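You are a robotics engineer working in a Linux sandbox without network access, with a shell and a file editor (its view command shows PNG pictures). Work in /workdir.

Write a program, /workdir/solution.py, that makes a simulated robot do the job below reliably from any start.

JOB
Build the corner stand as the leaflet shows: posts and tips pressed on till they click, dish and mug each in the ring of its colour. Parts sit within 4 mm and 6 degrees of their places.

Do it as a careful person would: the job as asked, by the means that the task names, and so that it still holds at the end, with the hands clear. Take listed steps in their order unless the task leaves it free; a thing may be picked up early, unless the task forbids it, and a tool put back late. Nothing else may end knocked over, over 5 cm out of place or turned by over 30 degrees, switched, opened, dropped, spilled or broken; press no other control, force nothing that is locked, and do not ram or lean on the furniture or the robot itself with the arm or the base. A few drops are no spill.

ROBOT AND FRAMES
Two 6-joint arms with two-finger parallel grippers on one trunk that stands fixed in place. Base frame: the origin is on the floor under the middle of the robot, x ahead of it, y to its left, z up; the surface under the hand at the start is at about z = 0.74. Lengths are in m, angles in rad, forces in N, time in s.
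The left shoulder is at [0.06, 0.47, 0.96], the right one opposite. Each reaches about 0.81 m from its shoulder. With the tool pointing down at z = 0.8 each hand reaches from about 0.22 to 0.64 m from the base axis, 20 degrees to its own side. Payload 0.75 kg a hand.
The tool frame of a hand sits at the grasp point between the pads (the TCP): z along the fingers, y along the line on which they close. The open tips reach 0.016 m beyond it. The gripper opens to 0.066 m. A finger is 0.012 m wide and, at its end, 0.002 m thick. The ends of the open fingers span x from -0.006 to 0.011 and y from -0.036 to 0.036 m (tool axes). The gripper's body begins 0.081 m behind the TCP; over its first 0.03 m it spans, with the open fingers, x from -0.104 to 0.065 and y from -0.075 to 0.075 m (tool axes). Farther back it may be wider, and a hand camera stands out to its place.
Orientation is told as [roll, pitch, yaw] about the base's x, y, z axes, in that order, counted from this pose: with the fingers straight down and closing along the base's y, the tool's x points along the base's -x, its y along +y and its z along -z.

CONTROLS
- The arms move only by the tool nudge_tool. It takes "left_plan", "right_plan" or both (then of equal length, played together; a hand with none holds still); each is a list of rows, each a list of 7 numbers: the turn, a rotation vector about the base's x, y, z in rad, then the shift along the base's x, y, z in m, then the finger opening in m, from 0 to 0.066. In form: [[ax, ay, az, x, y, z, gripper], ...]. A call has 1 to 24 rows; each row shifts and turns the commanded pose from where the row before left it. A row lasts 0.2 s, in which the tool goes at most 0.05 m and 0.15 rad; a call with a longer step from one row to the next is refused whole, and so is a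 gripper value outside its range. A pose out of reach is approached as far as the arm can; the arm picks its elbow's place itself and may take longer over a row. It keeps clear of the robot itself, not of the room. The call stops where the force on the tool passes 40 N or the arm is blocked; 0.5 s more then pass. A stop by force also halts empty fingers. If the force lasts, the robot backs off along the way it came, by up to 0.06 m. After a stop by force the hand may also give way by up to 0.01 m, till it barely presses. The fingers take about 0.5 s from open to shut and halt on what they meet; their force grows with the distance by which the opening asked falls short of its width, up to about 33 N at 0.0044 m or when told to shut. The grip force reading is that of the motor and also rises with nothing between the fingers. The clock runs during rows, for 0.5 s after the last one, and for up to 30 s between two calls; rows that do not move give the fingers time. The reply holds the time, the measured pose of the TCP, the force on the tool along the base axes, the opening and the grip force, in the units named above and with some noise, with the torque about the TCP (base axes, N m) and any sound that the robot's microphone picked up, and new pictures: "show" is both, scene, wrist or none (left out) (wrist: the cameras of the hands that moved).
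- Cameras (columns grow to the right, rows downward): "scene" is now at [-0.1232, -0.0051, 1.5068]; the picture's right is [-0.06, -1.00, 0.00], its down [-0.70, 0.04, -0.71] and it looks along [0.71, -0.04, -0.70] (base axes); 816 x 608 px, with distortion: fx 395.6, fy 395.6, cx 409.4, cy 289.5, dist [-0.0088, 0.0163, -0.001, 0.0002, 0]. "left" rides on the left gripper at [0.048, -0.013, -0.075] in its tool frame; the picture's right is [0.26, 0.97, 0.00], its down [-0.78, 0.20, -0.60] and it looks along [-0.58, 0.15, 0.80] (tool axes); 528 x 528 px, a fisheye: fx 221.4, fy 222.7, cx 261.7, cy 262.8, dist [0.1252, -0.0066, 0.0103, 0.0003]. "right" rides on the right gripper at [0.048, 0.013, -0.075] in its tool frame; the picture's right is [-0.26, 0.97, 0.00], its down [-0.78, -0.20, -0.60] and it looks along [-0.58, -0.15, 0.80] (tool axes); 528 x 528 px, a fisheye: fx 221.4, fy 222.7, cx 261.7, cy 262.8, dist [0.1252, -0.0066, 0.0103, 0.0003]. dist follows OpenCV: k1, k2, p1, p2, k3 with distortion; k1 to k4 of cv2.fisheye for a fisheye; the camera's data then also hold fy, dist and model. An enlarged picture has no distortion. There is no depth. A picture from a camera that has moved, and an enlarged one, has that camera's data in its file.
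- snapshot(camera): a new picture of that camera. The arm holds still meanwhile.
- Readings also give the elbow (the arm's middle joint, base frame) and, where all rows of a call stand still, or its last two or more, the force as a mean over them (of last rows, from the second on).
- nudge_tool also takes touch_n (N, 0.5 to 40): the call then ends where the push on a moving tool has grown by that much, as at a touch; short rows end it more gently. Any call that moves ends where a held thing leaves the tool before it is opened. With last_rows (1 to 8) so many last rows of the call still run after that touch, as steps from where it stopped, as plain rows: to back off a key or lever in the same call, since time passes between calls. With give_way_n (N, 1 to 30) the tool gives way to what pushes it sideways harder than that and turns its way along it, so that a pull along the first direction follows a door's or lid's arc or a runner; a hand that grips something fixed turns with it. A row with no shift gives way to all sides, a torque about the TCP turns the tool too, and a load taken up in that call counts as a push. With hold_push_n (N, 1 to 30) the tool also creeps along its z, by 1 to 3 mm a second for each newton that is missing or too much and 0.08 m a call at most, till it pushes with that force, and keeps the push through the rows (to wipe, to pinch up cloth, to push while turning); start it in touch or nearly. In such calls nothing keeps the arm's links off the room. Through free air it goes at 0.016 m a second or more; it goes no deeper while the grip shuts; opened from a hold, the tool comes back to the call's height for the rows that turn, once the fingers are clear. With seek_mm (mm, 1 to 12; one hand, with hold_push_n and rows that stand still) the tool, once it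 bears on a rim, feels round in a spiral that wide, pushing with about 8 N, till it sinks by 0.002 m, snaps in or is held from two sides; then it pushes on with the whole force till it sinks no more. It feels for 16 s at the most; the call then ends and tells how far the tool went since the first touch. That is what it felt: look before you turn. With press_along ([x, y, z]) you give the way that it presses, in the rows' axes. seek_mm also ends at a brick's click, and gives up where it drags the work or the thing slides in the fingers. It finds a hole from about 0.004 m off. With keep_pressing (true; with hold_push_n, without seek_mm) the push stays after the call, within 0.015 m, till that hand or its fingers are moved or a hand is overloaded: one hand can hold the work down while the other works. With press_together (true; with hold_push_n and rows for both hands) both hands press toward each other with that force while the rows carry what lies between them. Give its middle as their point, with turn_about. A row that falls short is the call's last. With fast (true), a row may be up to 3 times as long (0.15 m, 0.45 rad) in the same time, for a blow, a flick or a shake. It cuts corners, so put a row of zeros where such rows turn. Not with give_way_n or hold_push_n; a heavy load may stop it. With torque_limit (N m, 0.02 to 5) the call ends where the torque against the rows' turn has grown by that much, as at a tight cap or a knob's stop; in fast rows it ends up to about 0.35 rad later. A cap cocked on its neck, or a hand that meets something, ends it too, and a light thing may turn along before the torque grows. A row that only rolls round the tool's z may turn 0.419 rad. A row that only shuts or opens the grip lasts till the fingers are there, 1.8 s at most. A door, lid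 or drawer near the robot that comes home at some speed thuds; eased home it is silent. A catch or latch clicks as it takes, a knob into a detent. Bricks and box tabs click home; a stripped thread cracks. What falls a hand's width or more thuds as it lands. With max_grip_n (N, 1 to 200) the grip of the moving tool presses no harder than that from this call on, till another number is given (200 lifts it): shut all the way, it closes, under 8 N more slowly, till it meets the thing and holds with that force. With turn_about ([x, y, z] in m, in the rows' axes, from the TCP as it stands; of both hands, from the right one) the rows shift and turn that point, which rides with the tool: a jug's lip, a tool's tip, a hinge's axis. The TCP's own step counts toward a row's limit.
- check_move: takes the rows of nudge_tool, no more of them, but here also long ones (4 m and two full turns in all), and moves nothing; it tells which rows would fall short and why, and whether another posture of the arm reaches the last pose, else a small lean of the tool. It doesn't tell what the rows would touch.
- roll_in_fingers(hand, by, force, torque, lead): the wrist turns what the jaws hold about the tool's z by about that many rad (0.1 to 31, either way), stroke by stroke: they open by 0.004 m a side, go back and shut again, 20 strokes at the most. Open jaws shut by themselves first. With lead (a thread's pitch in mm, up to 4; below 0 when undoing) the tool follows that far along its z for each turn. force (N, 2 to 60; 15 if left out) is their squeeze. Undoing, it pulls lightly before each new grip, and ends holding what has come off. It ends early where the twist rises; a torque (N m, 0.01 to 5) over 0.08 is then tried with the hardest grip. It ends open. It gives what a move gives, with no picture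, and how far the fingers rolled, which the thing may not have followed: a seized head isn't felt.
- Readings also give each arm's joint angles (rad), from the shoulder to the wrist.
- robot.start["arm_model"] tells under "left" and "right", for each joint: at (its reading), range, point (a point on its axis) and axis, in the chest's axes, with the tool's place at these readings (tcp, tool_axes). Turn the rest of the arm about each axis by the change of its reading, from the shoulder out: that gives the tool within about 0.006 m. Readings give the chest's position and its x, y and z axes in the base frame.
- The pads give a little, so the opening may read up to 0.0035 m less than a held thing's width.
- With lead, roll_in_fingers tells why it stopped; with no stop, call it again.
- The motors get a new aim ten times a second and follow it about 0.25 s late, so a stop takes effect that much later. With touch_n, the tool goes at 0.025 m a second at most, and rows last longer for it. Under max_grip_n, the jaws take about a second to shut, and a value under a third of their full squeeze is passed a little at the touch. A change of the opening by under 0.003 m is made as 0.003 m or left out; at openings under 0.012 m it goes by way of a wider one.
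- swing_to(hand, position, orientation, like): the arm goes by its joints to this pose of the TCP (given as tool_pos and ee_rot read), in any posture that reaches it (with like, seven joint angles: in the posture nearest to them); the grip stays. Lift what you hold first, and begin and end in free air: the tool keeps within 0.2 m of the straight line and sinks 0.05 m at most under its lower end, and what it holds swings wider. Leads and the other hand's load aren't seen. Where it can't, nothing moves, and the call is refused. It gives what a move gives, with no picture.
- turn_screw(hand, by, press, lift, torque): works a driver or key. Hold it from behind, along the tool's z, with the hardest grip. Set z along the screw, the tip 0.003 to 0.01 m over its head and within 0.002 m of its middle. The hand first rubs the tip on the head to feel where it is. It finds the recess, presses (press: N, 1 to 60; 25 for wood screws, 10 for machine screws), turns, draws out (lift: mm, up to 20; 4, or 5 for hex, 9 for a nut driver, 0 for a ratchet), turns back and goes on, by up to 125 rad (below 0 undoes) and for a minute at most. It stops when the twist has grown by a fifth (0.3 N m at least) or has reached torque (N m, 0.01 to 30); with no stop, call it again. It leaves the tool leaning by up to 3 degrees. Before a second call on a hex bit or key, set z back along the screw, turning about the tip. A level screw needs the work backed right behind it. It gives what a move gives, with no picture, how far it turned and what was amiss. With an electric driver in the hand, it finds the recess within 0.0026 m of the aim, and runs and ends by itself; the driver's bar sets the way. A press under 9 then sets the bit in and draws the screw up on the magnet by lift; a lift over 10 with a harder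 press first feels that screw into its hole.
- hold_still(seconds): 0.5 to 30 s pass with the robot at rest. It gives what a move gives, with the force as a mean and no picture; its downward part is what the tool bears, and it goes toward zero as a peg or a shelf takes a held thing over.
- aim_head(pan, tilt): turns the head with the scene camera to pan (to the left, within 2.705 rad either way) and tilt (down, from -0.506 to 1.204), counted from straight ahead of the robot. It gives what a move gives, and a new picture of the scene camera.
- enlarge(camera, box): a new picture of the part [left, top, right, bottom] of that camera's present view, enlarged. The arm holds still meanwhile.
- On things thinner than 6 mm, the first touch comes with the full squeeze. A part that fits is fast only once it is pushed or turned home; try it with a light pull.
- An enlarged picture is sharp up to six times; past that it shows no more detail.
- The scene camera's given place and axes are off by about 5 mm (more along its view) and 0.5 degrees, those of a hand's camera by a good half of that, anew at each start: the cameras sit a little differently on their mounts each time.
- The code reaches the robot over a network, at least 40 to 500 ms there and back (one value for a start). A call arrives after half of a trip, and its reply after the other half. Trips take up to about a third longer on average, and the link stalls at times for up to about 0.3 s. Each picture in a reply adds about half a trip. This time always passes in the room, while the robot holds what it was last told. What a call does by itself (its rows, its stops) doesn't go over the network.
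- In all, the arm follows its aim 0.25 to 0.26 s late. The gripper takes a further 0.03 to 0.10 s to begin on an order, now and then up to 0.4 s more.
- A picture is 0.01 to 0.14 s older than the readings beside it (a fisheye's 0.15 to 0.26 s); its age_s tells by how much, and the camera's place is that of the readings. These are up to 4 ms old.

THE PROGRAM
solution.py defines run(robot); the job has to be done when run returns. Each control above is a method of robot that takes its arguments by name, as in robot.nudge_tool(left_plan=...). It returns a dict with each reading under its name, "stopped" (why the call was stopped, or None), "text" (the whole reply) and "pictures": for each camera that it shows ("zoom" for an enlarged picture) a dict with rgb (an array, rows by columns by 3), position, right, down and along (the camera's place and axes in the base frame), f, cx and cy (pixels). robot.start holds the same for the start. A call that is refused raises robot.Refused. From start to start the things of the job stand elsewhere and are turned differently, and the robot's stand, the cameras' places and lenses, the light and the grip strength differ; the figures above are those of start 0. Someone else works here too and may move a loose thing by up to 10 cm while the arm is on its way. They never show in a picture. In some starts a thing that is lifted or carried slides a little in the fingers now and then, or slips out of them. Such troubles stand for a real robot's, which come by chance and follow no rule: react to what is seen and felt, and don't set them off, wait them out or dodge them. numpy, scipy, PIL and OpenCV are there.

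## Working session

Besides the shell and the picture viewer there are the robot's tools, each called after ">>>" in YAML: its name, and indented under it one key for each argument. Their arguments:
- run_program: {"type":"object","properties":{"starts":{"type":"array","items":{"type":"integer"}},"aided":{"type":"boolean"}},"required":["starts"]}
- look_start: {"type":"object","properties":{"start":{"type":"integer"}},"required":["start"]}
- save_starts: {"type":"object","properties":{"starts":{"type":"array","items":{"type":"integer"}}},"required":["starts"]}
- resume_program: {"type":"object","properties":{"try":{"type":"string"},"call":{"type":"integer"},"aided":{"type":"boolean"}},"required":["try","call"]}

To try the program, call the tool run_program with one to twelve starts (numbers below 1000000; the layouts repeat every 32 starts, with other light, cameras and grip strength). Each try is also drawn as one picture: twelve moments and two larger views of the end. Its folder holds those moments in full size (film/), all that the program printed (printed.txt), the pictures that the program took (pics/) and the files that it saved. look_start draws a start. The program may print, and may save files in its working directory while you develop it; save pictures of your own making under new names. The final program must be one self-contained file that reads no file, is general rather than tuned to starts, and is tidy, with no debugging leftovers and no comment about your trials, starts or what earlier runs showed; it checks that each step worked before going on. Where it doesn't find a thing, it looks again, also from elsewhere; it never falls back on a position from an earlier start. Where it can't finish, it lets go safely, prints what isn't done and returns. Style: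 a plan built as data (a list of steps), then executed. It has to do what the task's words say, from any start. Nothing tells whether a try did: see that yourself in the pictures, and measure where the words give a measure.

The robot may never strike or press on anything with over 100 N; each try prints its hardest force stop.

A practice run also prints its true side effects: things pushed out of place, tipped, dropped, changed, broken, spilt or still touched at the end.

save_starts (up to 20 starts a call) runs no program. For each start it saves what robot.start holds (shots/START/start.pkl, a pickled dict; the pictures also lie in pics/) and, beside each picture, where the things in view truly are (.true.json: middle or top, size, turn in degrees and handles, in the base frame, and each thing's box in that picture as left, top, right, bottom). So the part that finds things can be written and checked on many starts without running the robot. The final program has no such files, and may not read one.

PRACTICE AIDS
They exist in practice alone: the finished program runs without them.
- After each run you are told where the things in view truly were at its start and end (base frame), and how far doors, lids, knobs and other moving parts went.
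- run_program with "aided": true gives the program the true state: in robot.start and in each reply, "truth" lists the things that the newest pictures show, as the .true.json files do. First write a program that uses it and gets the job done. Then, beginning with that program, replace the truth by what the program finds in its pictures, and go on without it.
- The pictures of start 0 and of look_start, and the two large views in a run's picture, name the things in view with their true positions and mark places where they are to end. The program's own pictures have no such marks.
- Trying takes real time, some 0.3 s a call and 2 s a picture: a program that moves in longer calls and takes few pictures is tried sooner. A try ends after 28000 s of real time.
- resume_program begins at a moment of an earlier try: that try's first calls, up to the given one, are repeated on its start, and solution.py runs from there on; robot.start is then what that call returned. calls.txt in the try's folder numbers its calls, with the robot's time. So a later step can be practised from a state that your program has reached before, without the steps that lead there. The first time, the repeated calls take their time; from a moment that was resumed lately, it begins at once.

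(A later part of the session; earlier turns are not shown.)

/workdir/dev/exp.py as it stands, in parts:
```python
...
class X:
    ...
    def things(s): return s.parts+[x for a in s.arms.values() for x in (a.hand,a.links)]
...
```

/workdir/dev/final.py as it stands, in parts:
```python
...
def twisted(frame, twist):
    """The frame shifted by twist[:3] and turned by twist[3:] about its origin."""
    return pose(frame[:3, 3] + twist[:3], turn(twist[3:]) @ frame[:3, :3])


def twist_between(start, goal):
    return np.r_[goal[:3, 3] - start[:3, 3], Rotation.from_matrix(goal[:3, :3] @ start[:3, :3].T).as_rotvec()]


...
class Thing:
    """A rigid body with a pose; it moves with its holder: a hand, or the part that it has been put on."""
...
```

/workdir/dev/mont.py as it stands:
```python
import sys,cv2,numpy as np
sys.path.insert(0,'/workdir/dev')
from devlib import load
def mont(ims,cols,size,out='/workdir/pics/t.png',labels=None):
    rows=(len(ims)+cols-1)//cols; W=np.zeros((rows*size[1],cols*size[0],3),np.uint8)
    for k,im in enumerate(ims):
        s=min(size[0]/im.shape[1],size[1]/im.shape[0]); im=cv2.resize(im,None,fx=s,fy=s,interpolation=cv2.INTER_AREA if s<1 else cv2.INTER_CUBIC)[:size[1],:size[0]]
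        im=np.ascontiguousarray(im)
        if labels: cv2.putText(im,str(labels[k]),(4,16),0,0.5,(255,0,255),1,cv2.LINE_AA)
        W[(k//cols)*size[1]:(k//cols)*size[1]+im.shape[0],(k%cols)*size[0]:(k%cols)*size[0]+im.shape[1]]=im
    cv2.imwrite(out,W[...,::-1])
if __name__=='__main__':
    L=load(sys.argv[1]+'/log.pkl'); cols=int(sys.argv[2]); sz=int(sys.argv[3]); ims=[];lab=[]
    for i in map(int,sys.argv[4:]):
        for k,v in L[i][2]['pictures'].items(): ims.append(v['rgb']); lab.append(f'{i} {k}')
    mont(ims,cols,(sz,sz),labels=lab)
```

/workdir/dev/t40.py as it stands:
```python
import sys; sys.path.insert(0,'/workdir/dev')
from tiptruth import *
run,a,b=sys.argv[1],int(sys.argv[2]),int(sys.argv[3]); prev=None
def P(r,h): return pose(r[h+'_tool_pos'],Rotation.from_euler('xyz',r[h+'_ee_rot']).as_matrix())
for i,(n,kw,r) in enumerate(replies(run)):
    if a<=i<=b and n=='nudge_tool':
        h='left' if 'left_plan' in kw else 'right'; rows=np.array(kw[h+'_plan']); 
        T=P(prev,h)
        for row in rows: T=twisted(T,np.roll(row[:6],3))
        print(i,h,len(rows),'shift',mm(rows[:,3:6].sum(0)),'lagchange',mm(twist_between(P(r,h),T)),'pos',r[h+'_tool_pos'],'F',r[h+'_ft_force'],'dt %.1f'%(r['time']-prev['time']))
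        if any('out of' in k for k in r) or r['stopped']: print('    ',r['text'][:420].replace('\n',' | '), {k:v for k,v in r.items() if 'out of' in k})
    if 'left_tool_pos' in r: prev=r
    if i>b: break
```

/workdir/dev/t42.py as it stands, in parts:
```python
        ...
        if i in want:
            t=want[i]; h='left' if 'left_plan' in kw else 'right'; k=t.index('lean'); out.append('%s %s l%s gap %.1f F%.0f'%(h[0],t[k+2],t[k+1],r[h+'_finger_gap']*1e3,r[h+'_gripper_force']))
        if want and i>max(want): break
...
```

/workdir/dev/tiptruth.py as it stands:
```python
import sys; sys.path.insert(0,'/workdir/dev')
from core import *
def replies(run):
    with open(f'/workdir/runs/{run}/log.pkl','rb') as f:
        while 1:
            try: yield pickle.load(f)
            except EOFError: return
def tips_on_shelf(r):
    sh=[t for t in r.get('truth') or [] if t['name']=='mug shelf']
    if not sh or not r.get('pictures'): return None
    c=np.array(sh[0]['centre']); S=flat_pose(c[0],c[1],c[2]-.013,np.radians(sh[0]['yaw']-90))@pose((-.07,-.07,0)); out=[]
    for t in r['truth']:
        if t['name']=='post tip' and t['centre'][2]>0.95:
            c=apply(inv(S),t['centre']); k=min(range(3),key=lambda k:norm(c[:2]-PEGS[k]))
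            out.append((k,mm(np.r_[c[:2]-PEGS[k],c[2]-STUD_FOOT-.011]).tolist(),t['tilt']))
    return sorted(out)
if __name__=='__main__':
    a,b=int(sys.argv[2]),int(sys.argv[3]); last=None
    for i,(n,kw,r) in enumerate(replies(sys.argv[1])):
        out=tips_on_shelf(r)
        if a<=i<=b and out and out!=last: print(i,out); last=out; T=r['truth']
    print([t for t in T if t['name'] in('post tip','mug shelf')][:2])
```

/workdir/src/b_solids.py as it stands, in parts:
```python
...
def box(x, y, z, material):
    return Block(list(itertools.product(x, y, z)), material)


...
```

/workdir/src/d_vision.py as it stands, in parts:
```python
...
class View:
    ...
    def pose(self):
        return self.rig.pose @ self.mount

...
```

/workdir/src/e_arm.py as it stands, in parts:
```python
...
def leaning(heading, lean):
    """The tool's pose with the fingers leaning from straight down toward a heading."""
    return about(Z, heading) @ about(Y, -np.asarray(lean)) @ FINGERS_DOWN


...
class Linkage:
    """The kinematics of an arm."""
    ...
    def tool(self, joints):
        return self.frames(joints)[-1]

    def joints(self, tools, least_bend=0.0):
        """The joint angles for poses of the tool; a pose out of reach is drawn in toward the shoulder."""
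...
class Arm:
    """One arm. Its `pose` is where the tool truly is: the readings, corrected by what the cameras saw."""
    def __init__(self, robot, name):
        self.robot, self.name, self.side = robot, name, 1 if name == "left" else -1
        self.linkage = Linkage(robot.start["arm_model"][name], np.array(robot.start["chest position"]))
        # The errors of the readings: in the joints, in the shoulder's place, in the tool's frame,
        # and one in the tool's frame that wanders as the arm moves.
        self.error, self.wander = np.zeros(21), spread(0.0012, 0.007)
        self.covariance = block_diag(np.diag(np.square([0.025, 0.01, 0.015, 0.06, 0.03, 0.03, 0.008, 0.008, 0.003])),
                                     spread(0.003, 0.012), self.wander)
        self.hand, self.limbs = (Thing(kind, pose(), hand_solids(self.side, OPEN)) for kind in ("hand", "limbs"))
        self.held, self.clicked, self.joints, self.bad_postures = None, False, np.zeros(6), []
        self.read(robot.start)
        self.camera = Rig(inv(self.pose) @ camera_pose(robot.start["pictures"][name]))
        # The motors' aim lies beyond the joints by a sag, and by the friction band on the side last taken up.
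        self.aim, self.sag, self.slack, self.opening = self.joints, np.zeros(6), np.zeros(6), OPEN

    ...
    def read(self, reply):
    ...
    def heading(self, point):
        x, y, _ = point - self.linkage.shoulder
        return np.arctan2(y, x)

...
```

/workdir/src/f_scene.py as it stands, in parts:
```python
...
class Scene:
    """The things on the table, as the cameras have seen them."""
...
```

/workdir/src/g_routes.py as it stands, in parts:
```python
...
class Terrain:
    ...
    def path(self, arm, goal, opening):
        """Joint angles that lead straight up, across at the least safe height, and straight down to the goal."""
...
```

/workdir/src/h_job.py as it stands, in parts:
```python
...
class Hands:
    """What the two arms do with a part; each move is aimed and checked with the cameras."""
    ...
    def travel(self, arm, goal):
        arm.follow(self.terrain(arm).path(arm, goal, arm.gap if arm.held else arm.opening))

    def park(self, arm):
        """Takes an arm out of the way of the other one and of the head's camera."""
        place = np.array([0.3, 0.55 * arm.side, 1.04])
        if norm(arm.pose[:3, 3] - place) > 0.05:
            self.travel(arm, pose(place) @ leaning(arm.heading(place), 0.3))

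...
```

```bash
cd /workdir; cat src/a_geom.py | sed -n 1,96p; cat src/c_shapes.py
```

```text
"""Builds the corner stand as its leaflet shows.

The job is a list of steps (leaflet_plan) that a Builder carries out in order. Every thing is found by laying a
model of its edges on the pictures; the same pictures show where the soft arms truly are. After each move the
program checks what came of it, and where something is amiss it looks over the table again and plans anew.
"""

import collections
import contextlib
import functools
import itertools
from typing import NamedTuple

import cv2
import numpy as np
from scipy.linalg import block_diag
from scipy.ndimage import gaussian_filter1d
from scipy.spatial import ConvexHull
from scipy.spatial.transform import Rotation


class Trouble(Exception):
    """A step did not go as planned."""


# ----------------------------------------------------------------------------
# Poses (4 x 4 matrices in the base frame)
# ----------------------------------------------------------------------------

X, Y, Z = range(3)
UP = np.array([0.0, 0.0, 1.0])
CUBE = np.array(list(itertools.product((-1, 1), repeat=3)))
DISC = np.mgrid[-1:1:51j, -1:1:51j].reshape(2, -1).T
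inv, norm = np.linalg.inv, np.linalg.norm


def turn(vector):
    return cv2.Rodrigues(np.array(vector, float))[0]


def pose(position=(0, 0, 0), axes=np.eye(3)):
    frames = np.zeros(np.shape(position)[:-1] + (4, 4)) + np.eye(4)
    frames[..., :3, :3], frames[..., :3, 3] = axes, position
    return frames


def about(axis, angles):
    """Turns about the X, Y or Z axis."""
    frames = np.zeros(np.shape(angles) + (4, 4)) + np.eye(4)
    a, b = (axis + 1) % 3, (axis + 2) % 3
    frames[..., a, a] = frames[..., b, b] = np.cos(angles)
    frames[..., b, a], frames[..., a, b] = np.sin(angles), -np.sin(angles)
    return frames


def all_round(count):
    return about(Z, np.arange(count) * 2 * np.pi / count)


def raised(frames, height):
    return pose(np.multiply.outer(height, UP)) @ frames


def apply(frames, points):
    points = np.asarray(points, float)
    if frames.ndim == 2:
        return points @ frames[:3, :3].T + frames[:3, 3]
    return points @ np.swapaxes(frames[:, :3, :3], 1, 2) + frames[:, None, :3, 3]


def twisted(frame, twist):
    """The frame shifted by twist[:3] and turned by twist[3:] about its origin."""
    return pose(frame[:3, 3] + twist[:3], turn(twist[3:]) @ frame[:3, :3])


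def twist_between(start, goal):
    return np.r_[goal[:3, 3] - start[:3, 3], Rotation.from_matrix(goal[:3, :3] @ start[:3, :3].T).as_rotvec()]


def unit(vectors):
    vectors = np.asarray(vectors, float)
    return vectors / np.maximum(norm(vectors, axis=-1, keepdims=True), 1e-12)


def swing(a, b):
    """The shortest turn that takes direction a to direction b."""
    axis = np.cross(a, b)
    return turn(unit(axis) * np.arctan2(norm(axis), np.dot(a, b)))


def spread(shift, tilt, height=None, yaw=None):
    """The covariance of a twist."""
    return np.diag(np.array([shift, shift, shift if height is None else height,
                             tilt, tilt, tilt if yaw is None else yaw]) ** 2)




# ----------------------------------------------------------------------------
# The things of the job. A thing's origin lies in its underside: on the axis of
# a round one, and at the square corner of the base and the shelves.
# ----------------------------------------------------------------------------

TABLE_TOP = 0.74
SLAB_TOP, POST_RISE, SHELF_FLOOR, STUD_FOOT, WALL = 0.020, 0.085, 0.014, 0.017, 0.003
PEGS = [(0.014, 0.014), (0.014, 0.1235), (0.1235, 0.014)]
RING = (0.064, 0.064)


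def quadrant(inset):
    """The outline of the base and the shelves, moved inward by inset."""
    points = np.vstack([(0, 0), 0.1403 * about(Z, np.linspace(0, np.pi / 2, 13))[:, :2, X]])
    after = unit(np.roll(points, -1, 0) - points)[:, ::-1] * [-1, 1]
    before = np.roll(after, 1, 0)
    return points + inset * (after + before) / (1 + (after * before).sum(1, keepdims=True))


def oblong(inset):
    """The outline of a tray, moved inward by inset."""
    corners = np.array([(1, 1), (-1, 1), (-1, -1), (1, -1)]) * (0.159, 0.083)
    angles = np.add.outer(np.arange(4), (0, 0.5, 1)).ravel() * np.pi / 2
    return np.repeat(corners, 3, 0) + (0.012 - inset) * about(Z, angles)[:, :2, X]


def slab(material, outline, sections, hollow=None):
    """A block through an outline at several (inset, height)."""
    loops = [level(outline(inset), z)[np.r_[0:len(outline(0)), 0]] for inset, z in sections]
    return Block(np.vstack(loops), material, loops, hollow)


def turned(material, profile, centre=(0.0, 0.0)):
    return Lathe([(r, z, material) for r, z in profile], centre)


def cup(colour, outer, inner, height):
    return Lathe([(0, 0.002, None), (outer, 0.002, colour), (outer, height, colour), (inner, height, colour),
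                  (inner, 0.005, f"{colour} inside"), (0, 0.005, f"{colour} inside")])


def shelf(colour, outer, inner, stud_radius, stud_top):
    hollow = slab("white", quadrant, [(WALL, SHELF_FLOOR), (WALL, 0.07)])
    ring = [(outer, SHELF_FLOOR), (outer, 0.0193), (inner, 0.0193), (inner, SHELF_FLOOR)]
    stud = [(0, 0), (0.01, 0), (0.01, STUD_FOOT), (stud_radius, STUD_FOOT), (stud_radius, stud_top), (0, stud_top)]
    return [slab("white", quadrant, [(0, 0.0105), (0, 0.0257)], hollow), turned(colour, ring, RING),
            *[turned("white", stud, peg) for peg in PEGS]]


SHEET = np.array([(0.142, 0.21, 0.265), (0, 0.21, 0.003), (0, -0.21, 0.003), (0.142, -0.21, 0.265)])
SHAPES = {
    "table": [box((-0.2, 0.6), (-0.65, 0.65), (-0.03, 0), "table")],  # from midway between the trays
    "tray": [slab("tray", oblong, [(0.006, 0), (0, 0.005), (0, 0.007), (0.0045, 0.011)],
                  hollow=slab("tray", oblong, [(0.007, 0.005), (0.007, 0.06)]))],
    "tray pin": [turned("tray", [(0.005, 0), (0.005, 0.009), (0, 0.009)])],
    "leaflet": [Block(np.vstack([SHEET, SHEET + (0.0002, 0, 0)]), "paper", [SHEET])],
    "base": [slab("marble", quadrant, [(0, 0.003), (0, 0.0194)]),
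             *[turned("steel", [(0.005, 0.0194), (0.005, 0.032), (0, 0.032)], peg) for peg in PEGS]],
    "soap shelf": shelf("blue", 0.0334, 0.0302, 0.005, 0.029),
    "mug shelf": shelf("green", 0.0294, 0.0262, 0.004, 0.026),
    "post": [Lathe([(0, 0, None), (0.009, 0, "steel"), (0.009, 0.0123, "steel"), (0.009, POST_RISE, "bamboo"),
                    (0.004, POST_RISE, "end grain"), (0.004, 0.0925, "mirrored bamboo"),
                    (0.0025, 0.094, "steel"), (0, 0.094, "steel")])],
    "tip": [Lathe([(0, 0, None), (0.0045, 0, "hole"), (0.009, 0, "end grain"), (0.009, 0.007, "bamboo"),
                   (0.0099, 0.014, "bamboo"), (0.0079, 0.0194, "bamboo"), (0, 0.022, "end grain")])],
    "dish": [cup("blue", 0.028, 0.025, 0.0232)],
    "mug": [cup("green", 0.0237, 0.0208, 0.0747)]}
STOCK = {"tray": 2, "leaflet": 1, "soap shelf": 1, "mug shelf": 1, "base": 1, "post": 6, "mug": 1, "dish": 1, "tip": 3}
ROUND = ("post", "tip", "dish", "mug")
FLAT = ("base", "soap shelf", "mug shelf")
PARTS = FLAT + ROUND
LYING_RADIUS = {"post": 0.009, "tip": 0.0095, "mug": 0.024}


def upright(kind, count):
    """Poses of a thing that stands with its middle over the origin, turned all round."""
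    return all_round(count) @ pose(-Thing(kind, pose()).middle * (1, 1, 0))


def lying(kind, count):
    """Poses of a round thing that lies with its middle over the origin, turned all round."""
    return raised(all_round(count) @ about(Y, np.pi / 2) @ pose(-Thing(kind, pose()).middle), LYING_RADIUS[kind])


# ----------------------------------------------------------------------------
# The robot's own shape
# ----------------------------------------------------------------------------

# Sections through a finger in the tool's frame: its extent in x, its extent outward from the gap, and z.
FINGER = [((-0.0015, 0.0082), (0.0005, 0.0023), 0.0155), ((-0.0138, 0.0156), (0.0037, 0.017), -0.02),
          ((-0.029, 0.029), (0.006, 0.028), -0.05), ((-0.029, 0.029), (0.007, 0.029), -0.08)]
FINGER_BACK = np.array([0.003, 0.006, 0.003])  # a point on the flat outer side of a shut finger
HAND_BULGE = np.array([(-0.115, 0, -0.147)])  # the corner of the hand that stands out farthest
WRIST_TO_TRUNK, BODY_FRONT = 0.195, 0.16  # the least distance of a wrist from the trunk's axis, and x of the bulge


def finger_sections(side, gap):
    return [np.array([(x, side * (gap / 2 + y), z) for x in xs for y in ys]) for xs, ys, z in FINGER]


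def fingertips(gap, material):
    return [Block(np.vstack([end, root]), material, [np.array([root[3], end[3], end[2], end[0], root[0]])])
            for end, root, *_ in (finger_sections(side, gap) for side in (-1, 1))]


def hand_solids(side, gap):
    camera = -0.013 * side
    return [*fingertips(gap, "robot"),
            *[Block(np.vstack(finger_sections(finger, gap)[1:]), "robot") for finger in (-1, 1)],
            box((-0.02, 0.02), (-0.076, 0.076), (-0.108, -0.079), "robot"),
            box((-0.035, 0.035), (-0.038, 0.038), (-0.23, -0.09), "robot"),
            box((-0.115, -0.035), (-0.024, 0.024), (-0.147, -0.098), "robot"),
            box((0.044, 0.064), (camera - 0.01, camera + 0.01), (-0.092, -0.072), "robot")]


def limb_solids(joints):
    return [Block(np.vstack([a + 0.028 * CUBE, b + 0.028 * CUBE]), "robot") for a, b in zip(joints, joints[1:])]
```

```bash
cd /workdir; python3 dev/t40.py 039_start1019 0 2000 > /tmp/t40_1019.txt; grep -n -B6 -A8 "out of" /tmp/t40_1019.txt | cut -c1-520 | head -50
```

```text
Traceback (most recent call last):
  File "/workdir/dev/t40.py", line 5, in <module>
    for i,(n,kw,r) in enumerate(replies(run)):
                      ~~~~~~~~~^^^^^^^^^^^^^^
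  File "/workdir/dev/tiptruth.py", line 4, in replies
    with open(f'/workdir/runs/{run}/log.pkl','rb') as f:
         ~~~~^^^^^^^^^^^^^^^^^^^^^^^^^^^^^^^^^^^^^
FileNotFoundError: [Errno 2] No such file or directory: '/workdir/runs/039_start1019/log.pkl'
```

```bash
cd /workdir; head -5 runs/039_start1019/calls.txt; wc -l runs/039_start1019/calls.txt; grep -n -i "stop\|reach" runs/039_start1019/calls.txt | cut -c1-300 | head; grep -h -B8 -A12 "SHORT" runs/04[0-5]*/dev.log runs/03[5-8]*/dev.log | cut -c1-260 | head -150
```

```text
1 5.7 s nudge_tool
2 8.4 s nudge_tool
3 14.3 s nudge_tool
4 16.8 s nudge_tool
5 18.4 s aim_head
1122 runs/039_start1019/calls.txt
169  861   press 1.5 [ 0.3  0.4 -0.4  0.3 -0.3 -0.2] F [-0.3 -0.3  6.9]
173  867   look#22 q [0.64 0.84] hand [-0.  -0.   0.5 -0.1 -0.2  0.1]  inhand [-0.5 -0.3  0.7  0.1 -0.5 -0.1] err [-0.2  0.6  0. ] tilt 3
173  867   down [ 0.4  0.9  1.1  1.3 -1.9 -0.1]
174  871   press 3.0 [-1.4 -0.1 -0.  -0.  -0.6  0.4] F [-3.6 -3.9  5.2]
175  872   press 5.5 [-0.7  0.2 -0.2 -0.2  0.   0.2] F [-0.8 -1.1  7.6]
176  874   press 8.0 [-0.4  0.6 -0.4  0.2 -0.1  0.1] F [-1.  -1.2 11.8]
177  876   press 10.5 [-1.1 -0.  -0.8  0.2 -0.1  0. ] F [ 3.7  4.5 14. ]
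178  878   press 13.0 [-1.5 -1.8 -4.6 -0.3  0.4 -0.3] F [-0.9 -1.1 14.4]
179  879    SHORT row 2 (row 2: joint 2 at its end (1 is at the shoulder); short by 0.004 m and 0.0 rad)
180  881   press 0 [0.9 0.8 0.8 0.3 0.  0.1] F [0.1 0.7 2.5]
182  885    LAG right [  7. -24.   4.  -9.  -3.  13.] sag [  0.  -5. -24.  16.   9. -14.] q [ 0.84 -0.29  0.4   0.09  0.74 -0.12] F [ 4.   5.1 -1.7]
182  885 PRINT Trouble: the right arm stopped: right hand out of reach, approached as far as the arm can
183  889    LAG left [-11.  25.  -1.  14.  21. -23.] sag [ -7. -12.  13.  10. -35.  -7.] q [ 0.36 -1.95  1.98 -0.    1.2  -0.04] F [2.4 0.7 0.9]
187  896    LAG right [-8.  7. 33. 10. -1. -9.] sag [  7. -29. -20.   7.   6.  -1.] q [-0.26 -1.9   1.93 -0.04  1.23  0.11] F [ 2.3 -1.1  0. ]
192  901 follow base (0.01,) 0.7412967 0.7919666 [ 0.0006 -0.0009 -0.      0.      0.0001 -0.0078]
192  902 recheck post q0.40 share1.09
192  902 recheck tip q0.41 share0.99
192  902 recheck post q0.05 share0.99
192  936 found post 0.26 [0.591 0.246 0.749] axis [ 1.  -0.2 -0.1] [ 47.5  48.7 -58.4]
192  936  PUSH post left cost 1.2 lean 1.18 [-0.99 -0.38  0.84  1.3   1.26 -0.47]
194  961    LAG left [ 17.   1. -29.  -8.  27.  12.] sag [-19.  13.  12.  25. -14. -30.] q [-1.   -0.43  0.89  1.29  1.24 -0.43] F [ 0.4 -0.7  0.9]
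```

```bash
cd /workdir; grep -c "SHORT" runs/0[34]*/dev.log | grep -v ":0"; grep -h "SHORT\|STOPPED" runs/0[34]*/dev.log | cut -c1-300; grep -n "SHORT\|STOPPED" runs/040_start1019/dev.log | head
```

```text
runs/040_start2046/dev.log:1
170  556    STOPPED stopped in row 6 (left hand): the held thing left the tool; the commanded pose is now the measured one
233  698    STOPPED stopped in row 22 (right hand): the held thing left the tool; the commanded pose is now the measured one
386 1039    STOPPED stopped in row 6 (left hand): the held thing left the tool; the commanded pose is now the measured one
522 1843    STOPPED stopped in row 7 (left hand): the held thing left the tool; the commanded pose is now the measured one
750 2035    STOPPED stopped in row 3 (left hand): the force on the tool passed its limit at 41 N (the readings are from after the stop); the commanded pose is now the measured one
668 1749    STOPPED stopped in row 3 (left hand): the force on the tool passed its limit at 41 N (the readings are from after the stop); the commanded pose is now the measured one
278 1159    STOPPED stopped in row 3 (left hand): the force on the tool passed its limit at 40 N (the readings are from after the stop); the commanded pose is now the measured one [[0.3, -1.3, 0.1], [-0.2, -0.5, 0.5]]
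205  688    STOPPED stopped in row 1 (left hand): the force on the tool passed its limit at 44 N (the readings are from after the stop); the commanded pose is now the measured one [[-0.4, 1.0, 2.7], [0.7, -0.7, 0.3]]
179  879    SHORT row 2 (row 2: joint 2 at its end (1 is at the shoulder); short by 0.004 m and 0.0 rad)
151:278 1159    STOPPED stopped in row 3 (left hand): the force on the tool passed its limit at 40 N (the readings are from after the stop); the commanded pose is now the measured one [[0.3, -1.3, 0.1], [-0.2, -0.5, 0.5]]
```

```bash
cd /workdir; cat dev/stub.py; cat > solution.py <<'EOF'
import sys; sys.path.insert(0,'/workdir/dev')
import core
from core import *
def run(robot):
    core.LOG=lambda *a:None
    arms=[Arm(robot,n) for n in ('left','right')]; sc=Scene(robot,arms); H=Hands(sc)
    sc.things.append(Thing('x',pose((0.5,0.1,0.74)),[box((-.3,.3),(-.6,.6),(0,.14),'table')]))
    for a in arms: H.park(a)
    a=arms[0]
    def raw(rows,tag):
        T=a.linkage.tool(a.joints); r=robot.nudge_tool(left_plan=[[*map(float,row),0.066] for row in rows]); a.read(r)
        print(tag,'asked',np.round(np.sum(rows,0),3),'got',np.round(np.roll(twist_between(T,a.linkage.tool(a.joints)),3),3),'pos',r['left_tool_pos'],r['stopped'],{k:v for k,v in r.items() if 'out of' in k})
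    def sync(): a.aim=a.joints+a.sag
    # beyond the stretch
    H.travel(a,pose((0.5,0.47,1.0))@leaning(0,0.4))
    raw([[0,0,0,0.045,0,0]]*10,'stretch'); raw([[0]*6],'rest'); raw([[0,0,0,0,0,0.01]],'up1'); raw([[0,0,0,-0.04,0,0]]*4,'back'); sync()
    # toward the body
    H.travel(a,pose((0.36,0.05,1.0))@leaning(a.heading(np.array([0.36,0.05,1.0])),0.4))
    raw([[0,0,0,-0.045,0,0]]*6,'body'); raw([[0]*6],'rest'); raw([[0,0,0,0,0,0.01]],'up1'); raw([[0,0,0,0.04,0,0]]*3,'back'); sync()
    H.travel(a,pose((0.36,0.05,1.0))@leaning(a.heading(np.array([0.36,0.05,1.0])),0.4))
    raw([[0,0,0,-0.015,0,0]]*18,'body slow'); raw([[0,0,0,0.04,0,0]]*3,'back'); sync()
    # the wrist's singularity
    H.travel(a,pose((0.45,0.47,1.05))@leaning(0,0.6))
    raw([[0,-0.12,0,0,0.002,0]]*12,'wrist'); raw([[0]*6],'rest'); raw([[0,0.12,0,0,0,0]]*4,'back'); sync()
    print(a.joints)
EOF
```

```text
import sys
sys.path.insert(0, '/workdir/dev')
import runner


def run(robot):
    runner.run(robot)
```

>>> run_program:
  starts: [0]

```text
start 0: the program ran to its end; ended at 53 s after 22 calls; force stops 0; side effects: none; picture: runs/046_start0/film.png
truly, at the start (base frame, m): marble stand base middle [0.444, -0.011, 0.756], turned -78.0 degrees; soap shelf middle [0.342, 0.22, 0.759], turned -90.0 degrees; mug shelf middle [0.512, 0.22, 0.758], turned -90.0 degrees; round soap dish middle [0.545, -0.211, 0.757], turned -87.0 degrees; tooth mug middle [0.668, -0.289, 0.777], turned -143.0 degrees; bamboo post middle [0.462, -0.203, 0.792], turned -87.0 degrees; bamboo post middle [0.465, -0.258, 0.792], turned -87.0 degrees; bamboo post middle [0.467, -0.313, 0.792], turned -87.0 degrees; bamboo post middle [0.397, -0.206, 0.792], turned -87.0 degrees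; bamboo post middle [0.4, -0.261, 0.792], turned -87.0 degrees; bamboo post middle [0.403, -0.316, 0.792], turned -87.0 degrees; post tip middle [0.283, -0.27, 0.756], turned -163.0 degrees; post tip middle [0.359, -0.204, 0.756], turned 147.0 degrees; post tip middle [0.364, -0.324, 0.756], turned 146.0 degrees; black shelf tray middle [0.427, 0.22, 0.745], turned -90.0 degrees; black post tray middle [0.43, -0.26, 0.747], turned -87.0 degrees
truly, at the end (base frame, m): marble stand base middle [0.444, -0.011, 0.756], turned -78.0 degrees; soap shelf middle [0.342, 0.22, 0.759], turned -90.0 degrees; mug shelf middle [0.512, 0.22, 0.758], turned -90.0 degrees; round soap dish middle [0.545, -0.211, 0.757], turned -87.0 degrees; tooth mug middle [0.668, -0.289, 0.777], turned -143.0 degrees; bamboo post middle [0.462, -0.203, 0.792], turned -87.0 degrees; bamboo post middle [0.465, -0.258, 0.792], turned -87.0 degrees; bamboo post middle [0.467, -0.313, 0.792], turned -87.0 degrees; bamboo post middle [0.397, -0.206, 0.792], turned -87.0 degrees; bamboo post middle [0.4, -0.261, 0.792], turned -87.0 degrees; bamboo post middle [0.403, -0.316, 0.792], turned -87.0 degrees; post tip middle [0.283, -0.27, 0.756], turned -163.0 degrees; post tip middle [0.359, -0.204, 0.756], turned 147.0 degrees; post tip middle [0.364, -0.324, 0.756], turned 146.0 degrees; black shelf tray middle [0.427, 0.22, 0.745], turned -90.0 degrees; black post tray middle [0.43, -0.26, 0.747], turned -87.0 degrees
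stretch asked [0.   0.   0.   0.45 0.   0.  ] got [ 0.     0.018 -0.001  0.202 -0.002 -0.011] pos [0.7011, 0.4668, 0.9822] None {'left hand out of reach, approached as far as the arm can': 'row 5 (row 5: the arm is stretched; short by 0.02 m and 0.0 rad)'}
rest asked [0 0 0 0 0 0] got [-0.    -0.007 -0.     0.001  0.     0.003] pos [0.702, 0.4668, 0.9848] None {}
up1 asked [0.   0.   0.   0.   0.   0.01] got [ 0.     0.005 -0.001 -0.001 -0.     0.   ] pos [0.7008, 0.4667, 0.9848] None {'left hand out of reach, approached as far as the arm can': 'row 1 (row 1: the arm is stretched; short by 0.009 m and 0.0 rad)'}
back asked [ 0.    0.    0.   -0.16  0.    0.  ] got [ 0.001  0.01   0.002 -0.158  0.    -0.001] pos [0.5431, 0.4669, 0.9843] None {}
body asked [ 0.    0.    0.   -0.27  0.    0.  ] got [ 0.003 -0.01  -0.003 -0.269 -0.005 -0.001] pos [0.0911, 0.0473, 0.9983] None {}
rest asked [0 0 0 0 0 0] got [ 0.002 -0.002  0.001  0.     0.    -0.   ] pos [0.0916, 0.0476, 0.9982] None {}
up1 asked [0.   0.   0.   0.   0.   0.01] got [ 0.015 -0.004  0.007  0.001  0.004  0.004] pos [0.0928, 0.0516, 1.002] None {}
back asked [0.   0.   0.   0.12 0.   0.  ] got [-0.013  0.006 -0.     0.116  0.004  0.009] pos [0.2084, 0.0553, 1.0112] None {}
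body slow asked [ 0.    0.    0.   -0.27  0.    0.  ] got [ 0.012 -0.002 -0.004 -0.271 -0.003 -0.008] pos [0.0937, 0.044, 0.987] None {}
back asked [0.   0.   0.   0.12 0.   0.  ] got [0.003 0.002 0.005 0.119 0.006 0.006] pos [0.2122, 0.0502, 0.9932] None {}
wrist asked [ 0.    -1.44   0.     0.     0.024  0.   ] got [ 0.004 -0.522 -0.001  0.001  0.008  0.002] pos [0.449, 0.4668, 1.049] None {'left hand out of reach, approached as far as the arm can': "row 5 (row 5: the arm can't take that pose from this posture; short by 0.002 m and 0.087 rad)"}
rest asked [0 0 0 0 0 0] got [-0.002 -0.003  0.001 -0.     0.    -0.   ] pos [0.4485, 0.467, 1.0487] None {}
back asked [0.   0.48 0.   0.   0.   0.  ] got [-0.006  0.472  0.001 -0.003  0.001 -0.002] pos [0.4453, 0.4676, 1.0467] None {}
[ 0.0043 -1.6635  1.8579 -0.0304  0.7357  0.0244]
```

```bash
cd /workdir; cp dev/stub.py solution.py; grep -h -A14 "ROUTE tip" runs/038*/dev.log runs/040*/dev.log | grep "grasp miss" | tr -d '[]' | awk '{print $7}' | sort -n | tr '\n' ' '; echo; cat dev/t53.py; cat dev/brief.sh; bash dev/brief.sh 040_start2042 | grep -v LAG | tail -40
```

```text
-3.2 -2.1 -1.8 -1.6 -1.5 -1.2 -1.2 -1.2 -1.1 -1. -0.9 -0.8 -0.8 -0.7 -0.6 -0.5 -0.5 -0.5 -0.4 -0.4 -0.2 -0.2 -0.2 -0.2 -0.1 -0.1 -0.1 -0.1 -0.1 0. 0. 0.1 0.1 0.2 0.3 0.3 0.4 0.4 0.4 0.5 0.5 0.6 0.7 0.7 1. 1.2 1.2 1.5 1.7 2. 
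"""how deep are the tips held? lowest fingertip corner above the tip's underside"""
import sys,re; sys.path.insert(0,'/workdir/dev')
from core import *
for run in sys.argv[1:]:
    L=open(f'/workdir/runs/{run}/dev.log').read().split('\n'); out=[]; want=False
    for k,l in enumerate(L):
        if 'ROUTE' in l: kind=l.split('ROUTE')[1].split()[0]; lean=re.search(r'lean (\S+)',l)[1]
        if 'grasp miss' in l: miss=l.split('[')[1].split()[2]
        if 'look#' in l: n=int(re.search(r'look#(\d+)',l)[1])
        if 'deliver seat' in l and kind=='tip': want=True
        if 'hover' in l and want:
            want=False; f=f'/workdir/runs/{run}/look{n:03d}.pk'
            if not os.path.exists(f): continue
            sc,arm,part,views,subj=load_look(f); ends=np.vstack([finger_sections(s,arm.gap)[0] for s in(-1,1)])
            p=apply(inv(part.pose)@arm.pose,ends); rest=L[k:k+40]; e=next(i for i,x in enumerate(rest+['PUSH']) if 'PUSH' in x or 'PRINT' in x)
            down=[x.split('[')[1].split()[2] for x in rest[:e] if ' down ' in x]; F=[float(x.split('press')[1].split()[0]) for x in rest[:e] if ' press ' in x]
            out.append('l%s m%s low%.1f mid%.1f gap%.1f F%.0f z%s%s'%(lean,miss,p[:,2].min()*1e3,p[:,2].mean()*1e3,arm.gap*1e3,max(F),','.join(down),' SNAP'*any('snap' in x for x in rest[:e])))
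    print(run,*out,sep=' | ',flush=True)
#!/bin/bash
# brief.sh RUNPREFIX : compact log
for d in $(ls -d /workdir/runs/$1 2>/dev/null || ls -d /workdir/runs/$1*); do echo "== $d"; python3 - $d <<'PY'
import sys,re
last=''; out=[]; qs=[]
def flush():
    global qs
    if out: print(' | '.join(out)+('  minq %.2f/%.2f n%d'%(min(q[0] for q in qs),min(q[1] for q in qs),len(qs)) if qs else '')); out.clear()
    qs=[]
L=open(sys.argv[1]+'/dev.log').read().split('\n')
for i,l in enumerate(L):
    m=re.match(r'\s*(\d+)\s+(\d+)\s+(.*)',l)
    if not m:
        if l: flush(); print(l)
        continue
    n,t,r=m.groups(); r=re.sub(r'\s+',' ',r).replace('[ ','[')
    if r.startswith('look#'):
        q=re.search(r"q \[([^\]]+)\]",r).group(1).split(); qs.append([float(x) for x in q]); last=r.split()[0][4:]
    elif r.startswith('ROUTE'): flush(); m=re.match(r'ROUTE (.*) on the .* (left|right) cost ([\d.]+) lean (\S+)',r); out.append('%s t%s %s %s %s c%s l%s'%(n,t,last,*[g for g in (m[1],m[2][0],m[3],m[4])]))
    elif r.startswith('PUSH'): out.append('PUSH '+r.split()[2][0]+r.split()[6])
    elif r.startswith('deliver'): out.append(r.split()[1])
    elif r.startswith('down'): v=re.search(r'\[([^\]]*)\]',r).group(1).split(); out.append('d(%.1f,%s)'%((float(v[0])**2+float(v[1])**2)**.5,v[2]))
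    elif r.startswith('heard'):
        nx=re.search(r'press ([\d.]+)',L[i+1]); out.append(r[6:]+('@'+nx[1] if nx else ''))
    elif r.startswith(('PRINT','STOPPED','Traceback','end','ASIDE')): out.append('**%s %s %s'%(n,last,r)); flush()
flush()
PY
done
== /workdir/runs/040_start2042
35 t308 #4 post l c2.0 l0.70 | seat | d(0.4,1.7) | snap@15.5  minq 0.73/0.72 n7
89 t445 #11 post r c1.3 l0.60 | seat | d(0.3,1.2) | snap@13.0  minq 0.83/0.76 n7
143 t572 #18 post r c3.4 l0.80 | seat | d(0.7,1.7) | snap@15.5  minq 0.67/0.73 n7
197 t684 #25 soap shelf l c0.5 l0.00 | seat | d(0.9,2.7) | d(0.8,1.3)  minq 0.82/0.85 n7
234 t763 #32 dish r c1.8 l0.75 | **249 #34 PRINT Trouble: the fingers did not close on the dish  minq 0.76/0.83 n2
259 t812 #34 dish r c2.6 l0.75 | **270 #36 PRINT Trouble: the fingers did not close on the dish  minq 0.74/0.84 n2
280 t851 #36 dish r c2.9 l0.80 | **292 #38 PRINT Trouble: the fingers did not close on the dish  minq 0.79/0.82 n2
302 t890 #38 dish r c3.3 l0.70 | **312 #40 PRINT Trouble: the fingers did not close on the dish  minq 0.80/0.83 n2
322 t926 #40 dish r c3.0 l0.70 | **333 #42 PRINT Trouble: the fingers did not close on the dish  minq 0.89/0.85 n2
343 t964 #42 dish r c3.7 l0.95 | **356 #44 PRINT Trouble: the fingers did not close on the dish  minq 0.78/0.85 n2
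366 t1010 #44 dish r c4.0 l0.95 | **379 #46 PRINT Trouble: the fingers did not close on the dish  minq 0.72/0.84 n2
389 t1060 #46 dish r c2.8 l0.70 | **401 #48 PRINT Trouble: the fingers did not close on the dish  minq 0.85/0.78 n2
411 t1100 #48 dish r c4.7 l0.75 | **421 #50 PRINT Trouble: the fingers did not close on the dish  minq 0.86/0.80 n2
431 t1138 #50 dish r c5.4 l0.80 | **443 #52 PRINT Trouble: the fingers did not close on the dish  minq 0.74/0.87 n2
453 t1180 #52 dish r c5.3 l0.70 | **457 #53 PRINT Trouble: the right camera does not show the dish where expected  minq 0.55/0.02 n1
466 t1210 #53 dish r c5.3 l0.70 | **477 #55 PRINT Trouble: the fingers did not close on the dish  minq 0.79/0.80 n2
487 t1253 #55 dish r c6.5 l0.70 | **497 #57 PRINT Trouble: the fingers did not close on the dish  minq 0.81/0.82 n2
507 t1291 #57 dish r c6.6 l0.95 | **520 #59 PRINT Trouble: the fingers did not close on the dish  minq 0.80/0.80 n2
**536 #59 PRINT Not done: dish on the soap shelf, post on the soap shelf, post on the soap shelf, post on the soap shelf, mug shelf on the soap shelf, tip on the mug shelf, tip on the mug shelf, tip on the mug shelf, mug on the mug shelf
**536 #59 end
```

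```bash
cd /workdir; grep -h "LAG" runs/040*/dev.log | python3 -c "
import sys,re,numpy as np
E=[];S=[]
for l in sys.stdin:
    a=re.findall(r'\[([^\]]*)\]',l); E.append([float(x) for x in a[0].split()]); S.append([float(x) for x in a[1].split()])
E=np.array(E);S=np.array(S); print(len(E))
np.set_printoptions(suppress=True,precision=1)
print('excess pct',np.percentile(abs(E),[50,90,99,100],axis=0)); print('sag',np.percentile(S,[0,1,10,50,90,99,100],axis=0))
"; grep -h "LAG" runs/040_start1019/dev.log | awk 'NR%12==0' | cut -c1-200 | head -20
```

```text
626
excess pct [[ 6.  13.  17.   8.  14.  14. ]
 [15.  33.  36.  28.  31.5 36. ]
 [23.  47.8 56.8 52.  56.2 55.8]
 [29.  66.  97.  65.  74.  77. ]]
sag [[-24.  -70.  -60.  -83.  -76.  -91. ]
 [-20.  -64.8 -49.  -52.5 -65.  -64. ]
 [ -9.  -32.  -20.  -23.  -37.  -30. ]
 [  2.   -6.    6.5  13.   -8.   -1. ]
 [ 12.   13.   27.5  26.   10.   27. ]
 [ 22.   28.8  81.5  61.8  25.   53.2]
 [ 33.   36.   94.   75.   34.   85. ]]
133  822    LAG left [  0.  44. -65.  17.  61. -10.] sag [ -0. -48.  55.  -3. -61.  25.] q [-0.24 -0.6   1.16 -1.17  1.38  0.57] F [0.7 0.3 0.5]
260 1119    LAG left [ 18. -12.   0. -38. -10.  55.] sag [-16.  11.  13.  58.  -9. -60.] q [ 0.28 -1.91  1.99  0.07  1.19 -0.05] F [-1.4 -0.6 -1.6]
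406 1671    LAG right [ -8.  21.   9.   6. -11.  -5.] sag [  5. -13.   4. -22.  -5.  19.] q [-0.38 -1.98  1.99  0.06  1.19 -0.08] F [ 2.5 -1.5  1.8]
511 2195    LAG left [ 25.  29.   5. -20. -14.  30.] sag [-0. -8. -8. 25. 10. -9.] q [ 0.27 -1.96  1.99  0.05  1.2  -0.03] F [1.3 0.  0.6]
582 2557    LAG right [ -1.   7.  25.  -4. -16.   8.] sag [  5.  -6.  -9. -20.  -2.  17.] q [-0.38 -1.97  1.98  0.07  1.2  -0.09] F [ 2.7 -0.3  1.9]
697 3081    LAG left [  8.  39.  -5.  -6. -19.   4.] sag [  6. -12.   3.  16.   9.  -1.] q [ 0.28 -1.98  2.01  0.03  1.2  -0.01] F [ 2.3 -0.2  1. ]
777 3451    LAG left [ 19.  37.  14.   0. -28.  13.] sag [  1. -19. -14.  11.  23.  -2.] q [ 0.27 -1.98  1.99  0.03  1.21 -0.03] F [1.7 0.5 2.5]
883 3883    LAG left [ 6. 32. -6. -7. -3. 14.] sag [ -1. -12.   4.  20.   2. -15.] q [ 0.28 -1.97  2.01  0.04  1.19 -0.03] F [2.8 0.  1.3]
```

```bash
cd /workdir; cat dev/tiptruth.py | head -20; cat > dev/t54.py <<'EOF'
"""commanded pose (sum of rows) vs reading after long moves"""
import sys; sys.path.insert(0,'/workdir/dev')
from tiptruth import *
from scipy.optimize import least_squares
np.set_printoptions(suppress=True,precision=1,linewidth=170)
def P(r,h): return pose(r[h+'_tool_pos'],Rotation.from_euler('xyz',r[h+'_ee_rot']).as_matrix())@FINGERS_DOWN
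for run in sys.argv[1:]:
    R=list(replies(run)); start=R[0][2]
    for h in('left','right'):
        L=Linkage(start['arm_model'][h],np.array(start['chest position'])); T=P(start,h); D=[]; q0=L.joints(T)
        for n,kw,r in R:
            if n=='nudge_tool' and h+'_plan' in kw:
                if r['stopped'] or any('out of' in k for k in r): break
                qs=[L.joints(T)]
                for row in kw[h+'_plan']: T=twisted(T,np.roll(row[:6],3)); qs.append(L.joints(T))
                q=L.joints(P(r,h))
                if norm(q-q0)>0.3 and len(kw[h+'_plan'])<24: D.append((T,q,np.sign(qs[-1]-qs[max(len(qs)-4,0)]),float(r[h+'_finger_gap'])))
                q0=q
        Ts=np.array([d[0] for d in D]); Q=np.array([d[1] for d in D]); S=np.array([d[2] for d in D])
        def res(p): return L.joints(pose(p[:3])@Ts@twisted(pose(),np.r_[0,0,0,p[3:6]]))-Q-S*SLACK
        f=least_squares(lambda p:res(p).ravel(),np.zeros(6)); e=res(f.x)
        cart=np.array([twist_between(L.tool(q),L.tool(q+x)) for q,x in zip(Q,e)])
        print(run,h,len(D),'offset',f.x*1e3,'| raw sd',res(np.zeros(6)).std(0)*1e3,'| fit mean',e.mean(0)*1e3,'sd',e.std(0)*1e3,'cart sd',cart.std(0)[:3]*1e3)
        if '-v' in os.environ.get('V',''):
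            for q,x,c in zip(Q,e,cart): print('   ',q.round(2),x*1e3,c[:3]*1e3)
EOF
python3 dev/t54.py 040_start2022 040_start2047 040_start2027 038_start12
```

```text
import sys; sys.path.insert(0,'/workdir/dev')
from core import *
def replies(run):
    with open(f'/workdir/runs/{run}/log.pkl','rb') as f:
        while 1:
            try: yield pickle.load(f)
            except EOFError: return
def tips_on_shelf(r):
    sh=[t for t in r.get('truth') or [] if t['name']=='mug shelf']
    if not sh or not r.get('pictures'): return None
    c=np.array(sh[0]['centre']); S=flat_pose(c[0],c[1],c[2]-.013,np.radians(sh[0]['yaw']-90))@pose((-.07,-.07,0)); out=[]
    for t in r['truth']:
        if t['name']=='post tip' and t['centre'][2]>0.95:
            c=apply(inv(S),t['centre']); k=min(range(3),key=lambda k:norm(c[:2]-PEGS[k]))
            out.append((k,mm(np.r_[c[:2]-PEGS[k],c[2]-STUD_FOOT-.011]).tolist(),t['tilt']))
    return sorted(out)
if __name__=='__main__':
    a,b=int(sys.argv[2]),int(sys.argv[3]); last=None
    for i,(n,kw,r) in enumerate(replies(sys.argv[1])):
        out=tips_on_shelf(r)
040_start2022 left 31 offset [  1.2  -0.6   5.5  15.2 -10.4  -4.7] | raw sd [ 5.7 17.4 22.3  9.5 17.6 19.4] | fit mean [  1.8 -13.   -5.5  -0.9  -6.3  -0. ] sd [ 4.3 13.5 15.1  6.5  7.7  9.4] cart sd [2.3 2.  5.6]
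040_start2022 right 17 offset [  0.1  -0.6   3.5 -12.6  -4.    3.1] | raw sd [ 3.4  7.  13.6  9.5  8.5 12.7] | fit mean [-3.5 -4.2 -4.3 -0.8 -4.9 -0. ] sd [ 3.9  6.1 11.4  4.4  6.8  6.5] cart sd [1.2 1.7 5.5]
040_start2047 left 11 offset [ 0.1 -0.1  4.8 17.  -4.4 -0.9] | raw sd [ 4.8 10.4 16.3 18.6 13.3 24.5] | fit mean [ 2.5 -7.7 -3.8 -1.7 -3.4  0. ] sd [ 3.3  9.1 10.5  5.3  7.3  6.6] cart sd [1.4 1.6 5.3]
040_start2047 right 24 offset [  2.6   1.    2.8 -12.8  -8.3   0.8] | raw sd [ 4.2 14.1 14.2 13.5 13.3 14.4] | fit mean [ -1.  -11.5  -5.5   1.5  -3.9   0. ] sd [ 2.6 10.5  9.7  3.5  5.9  4.2] cart sd [2.2 1.6 7.5]
040_start2027 left 18 offset [-0.1  0.2  7.  17.3 -6.4 -4.7] | raw sd [ 6.7 11.  22.6 12.5 18.5 16.1] | fit mean [ 2.9 -8.  -4.4 -1.9 -3.4 -0. ] sd [5.2 5.5 8.2 4.  6.3 6.2] cart sd [1.3 2.1 5.3]
040_start2027 right 15 offset [  2.3   0.5   2.7  -4.1 -10.2   1.4] | raw sd [ 5.5 15.3 13.4  7.4  9.5  8.7] | fit mean [ -1.7 -12.4  -5.9   1.9  -3.8  -0. ] sd [ 4.6 12.7 11.2  4.   5.7  6.7] cart sd [2.6 1.8 7. ]
038_start12 left 26 offset [ 0.7  1.3  7.3 14.5 -7.3  5. ] | raw sd [ 8.3  8.9 19.9  8.2 19.3 10.7] | fit mean [ 1.6 -7.7 -5.1  1.7 -2.9 -0. ] sd [4.2 7.  9.  4.1 6.5 6.5] cart sd [1.5 1.9 5.6]
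038_start12 right 22 offset [  1.9   0.6   4.8 -11.1 -15.   -0.1] | raw sd [ 5.5 14.1 24.8 14.5 20.8 10.2] | fit mean [-2.2 -9.9 -6.   1.3 -3.8 -0. ] sd [3.7 7.1 9.2 4.1 4.8 6.1] cart sd [2.  1.9 5.8]
```

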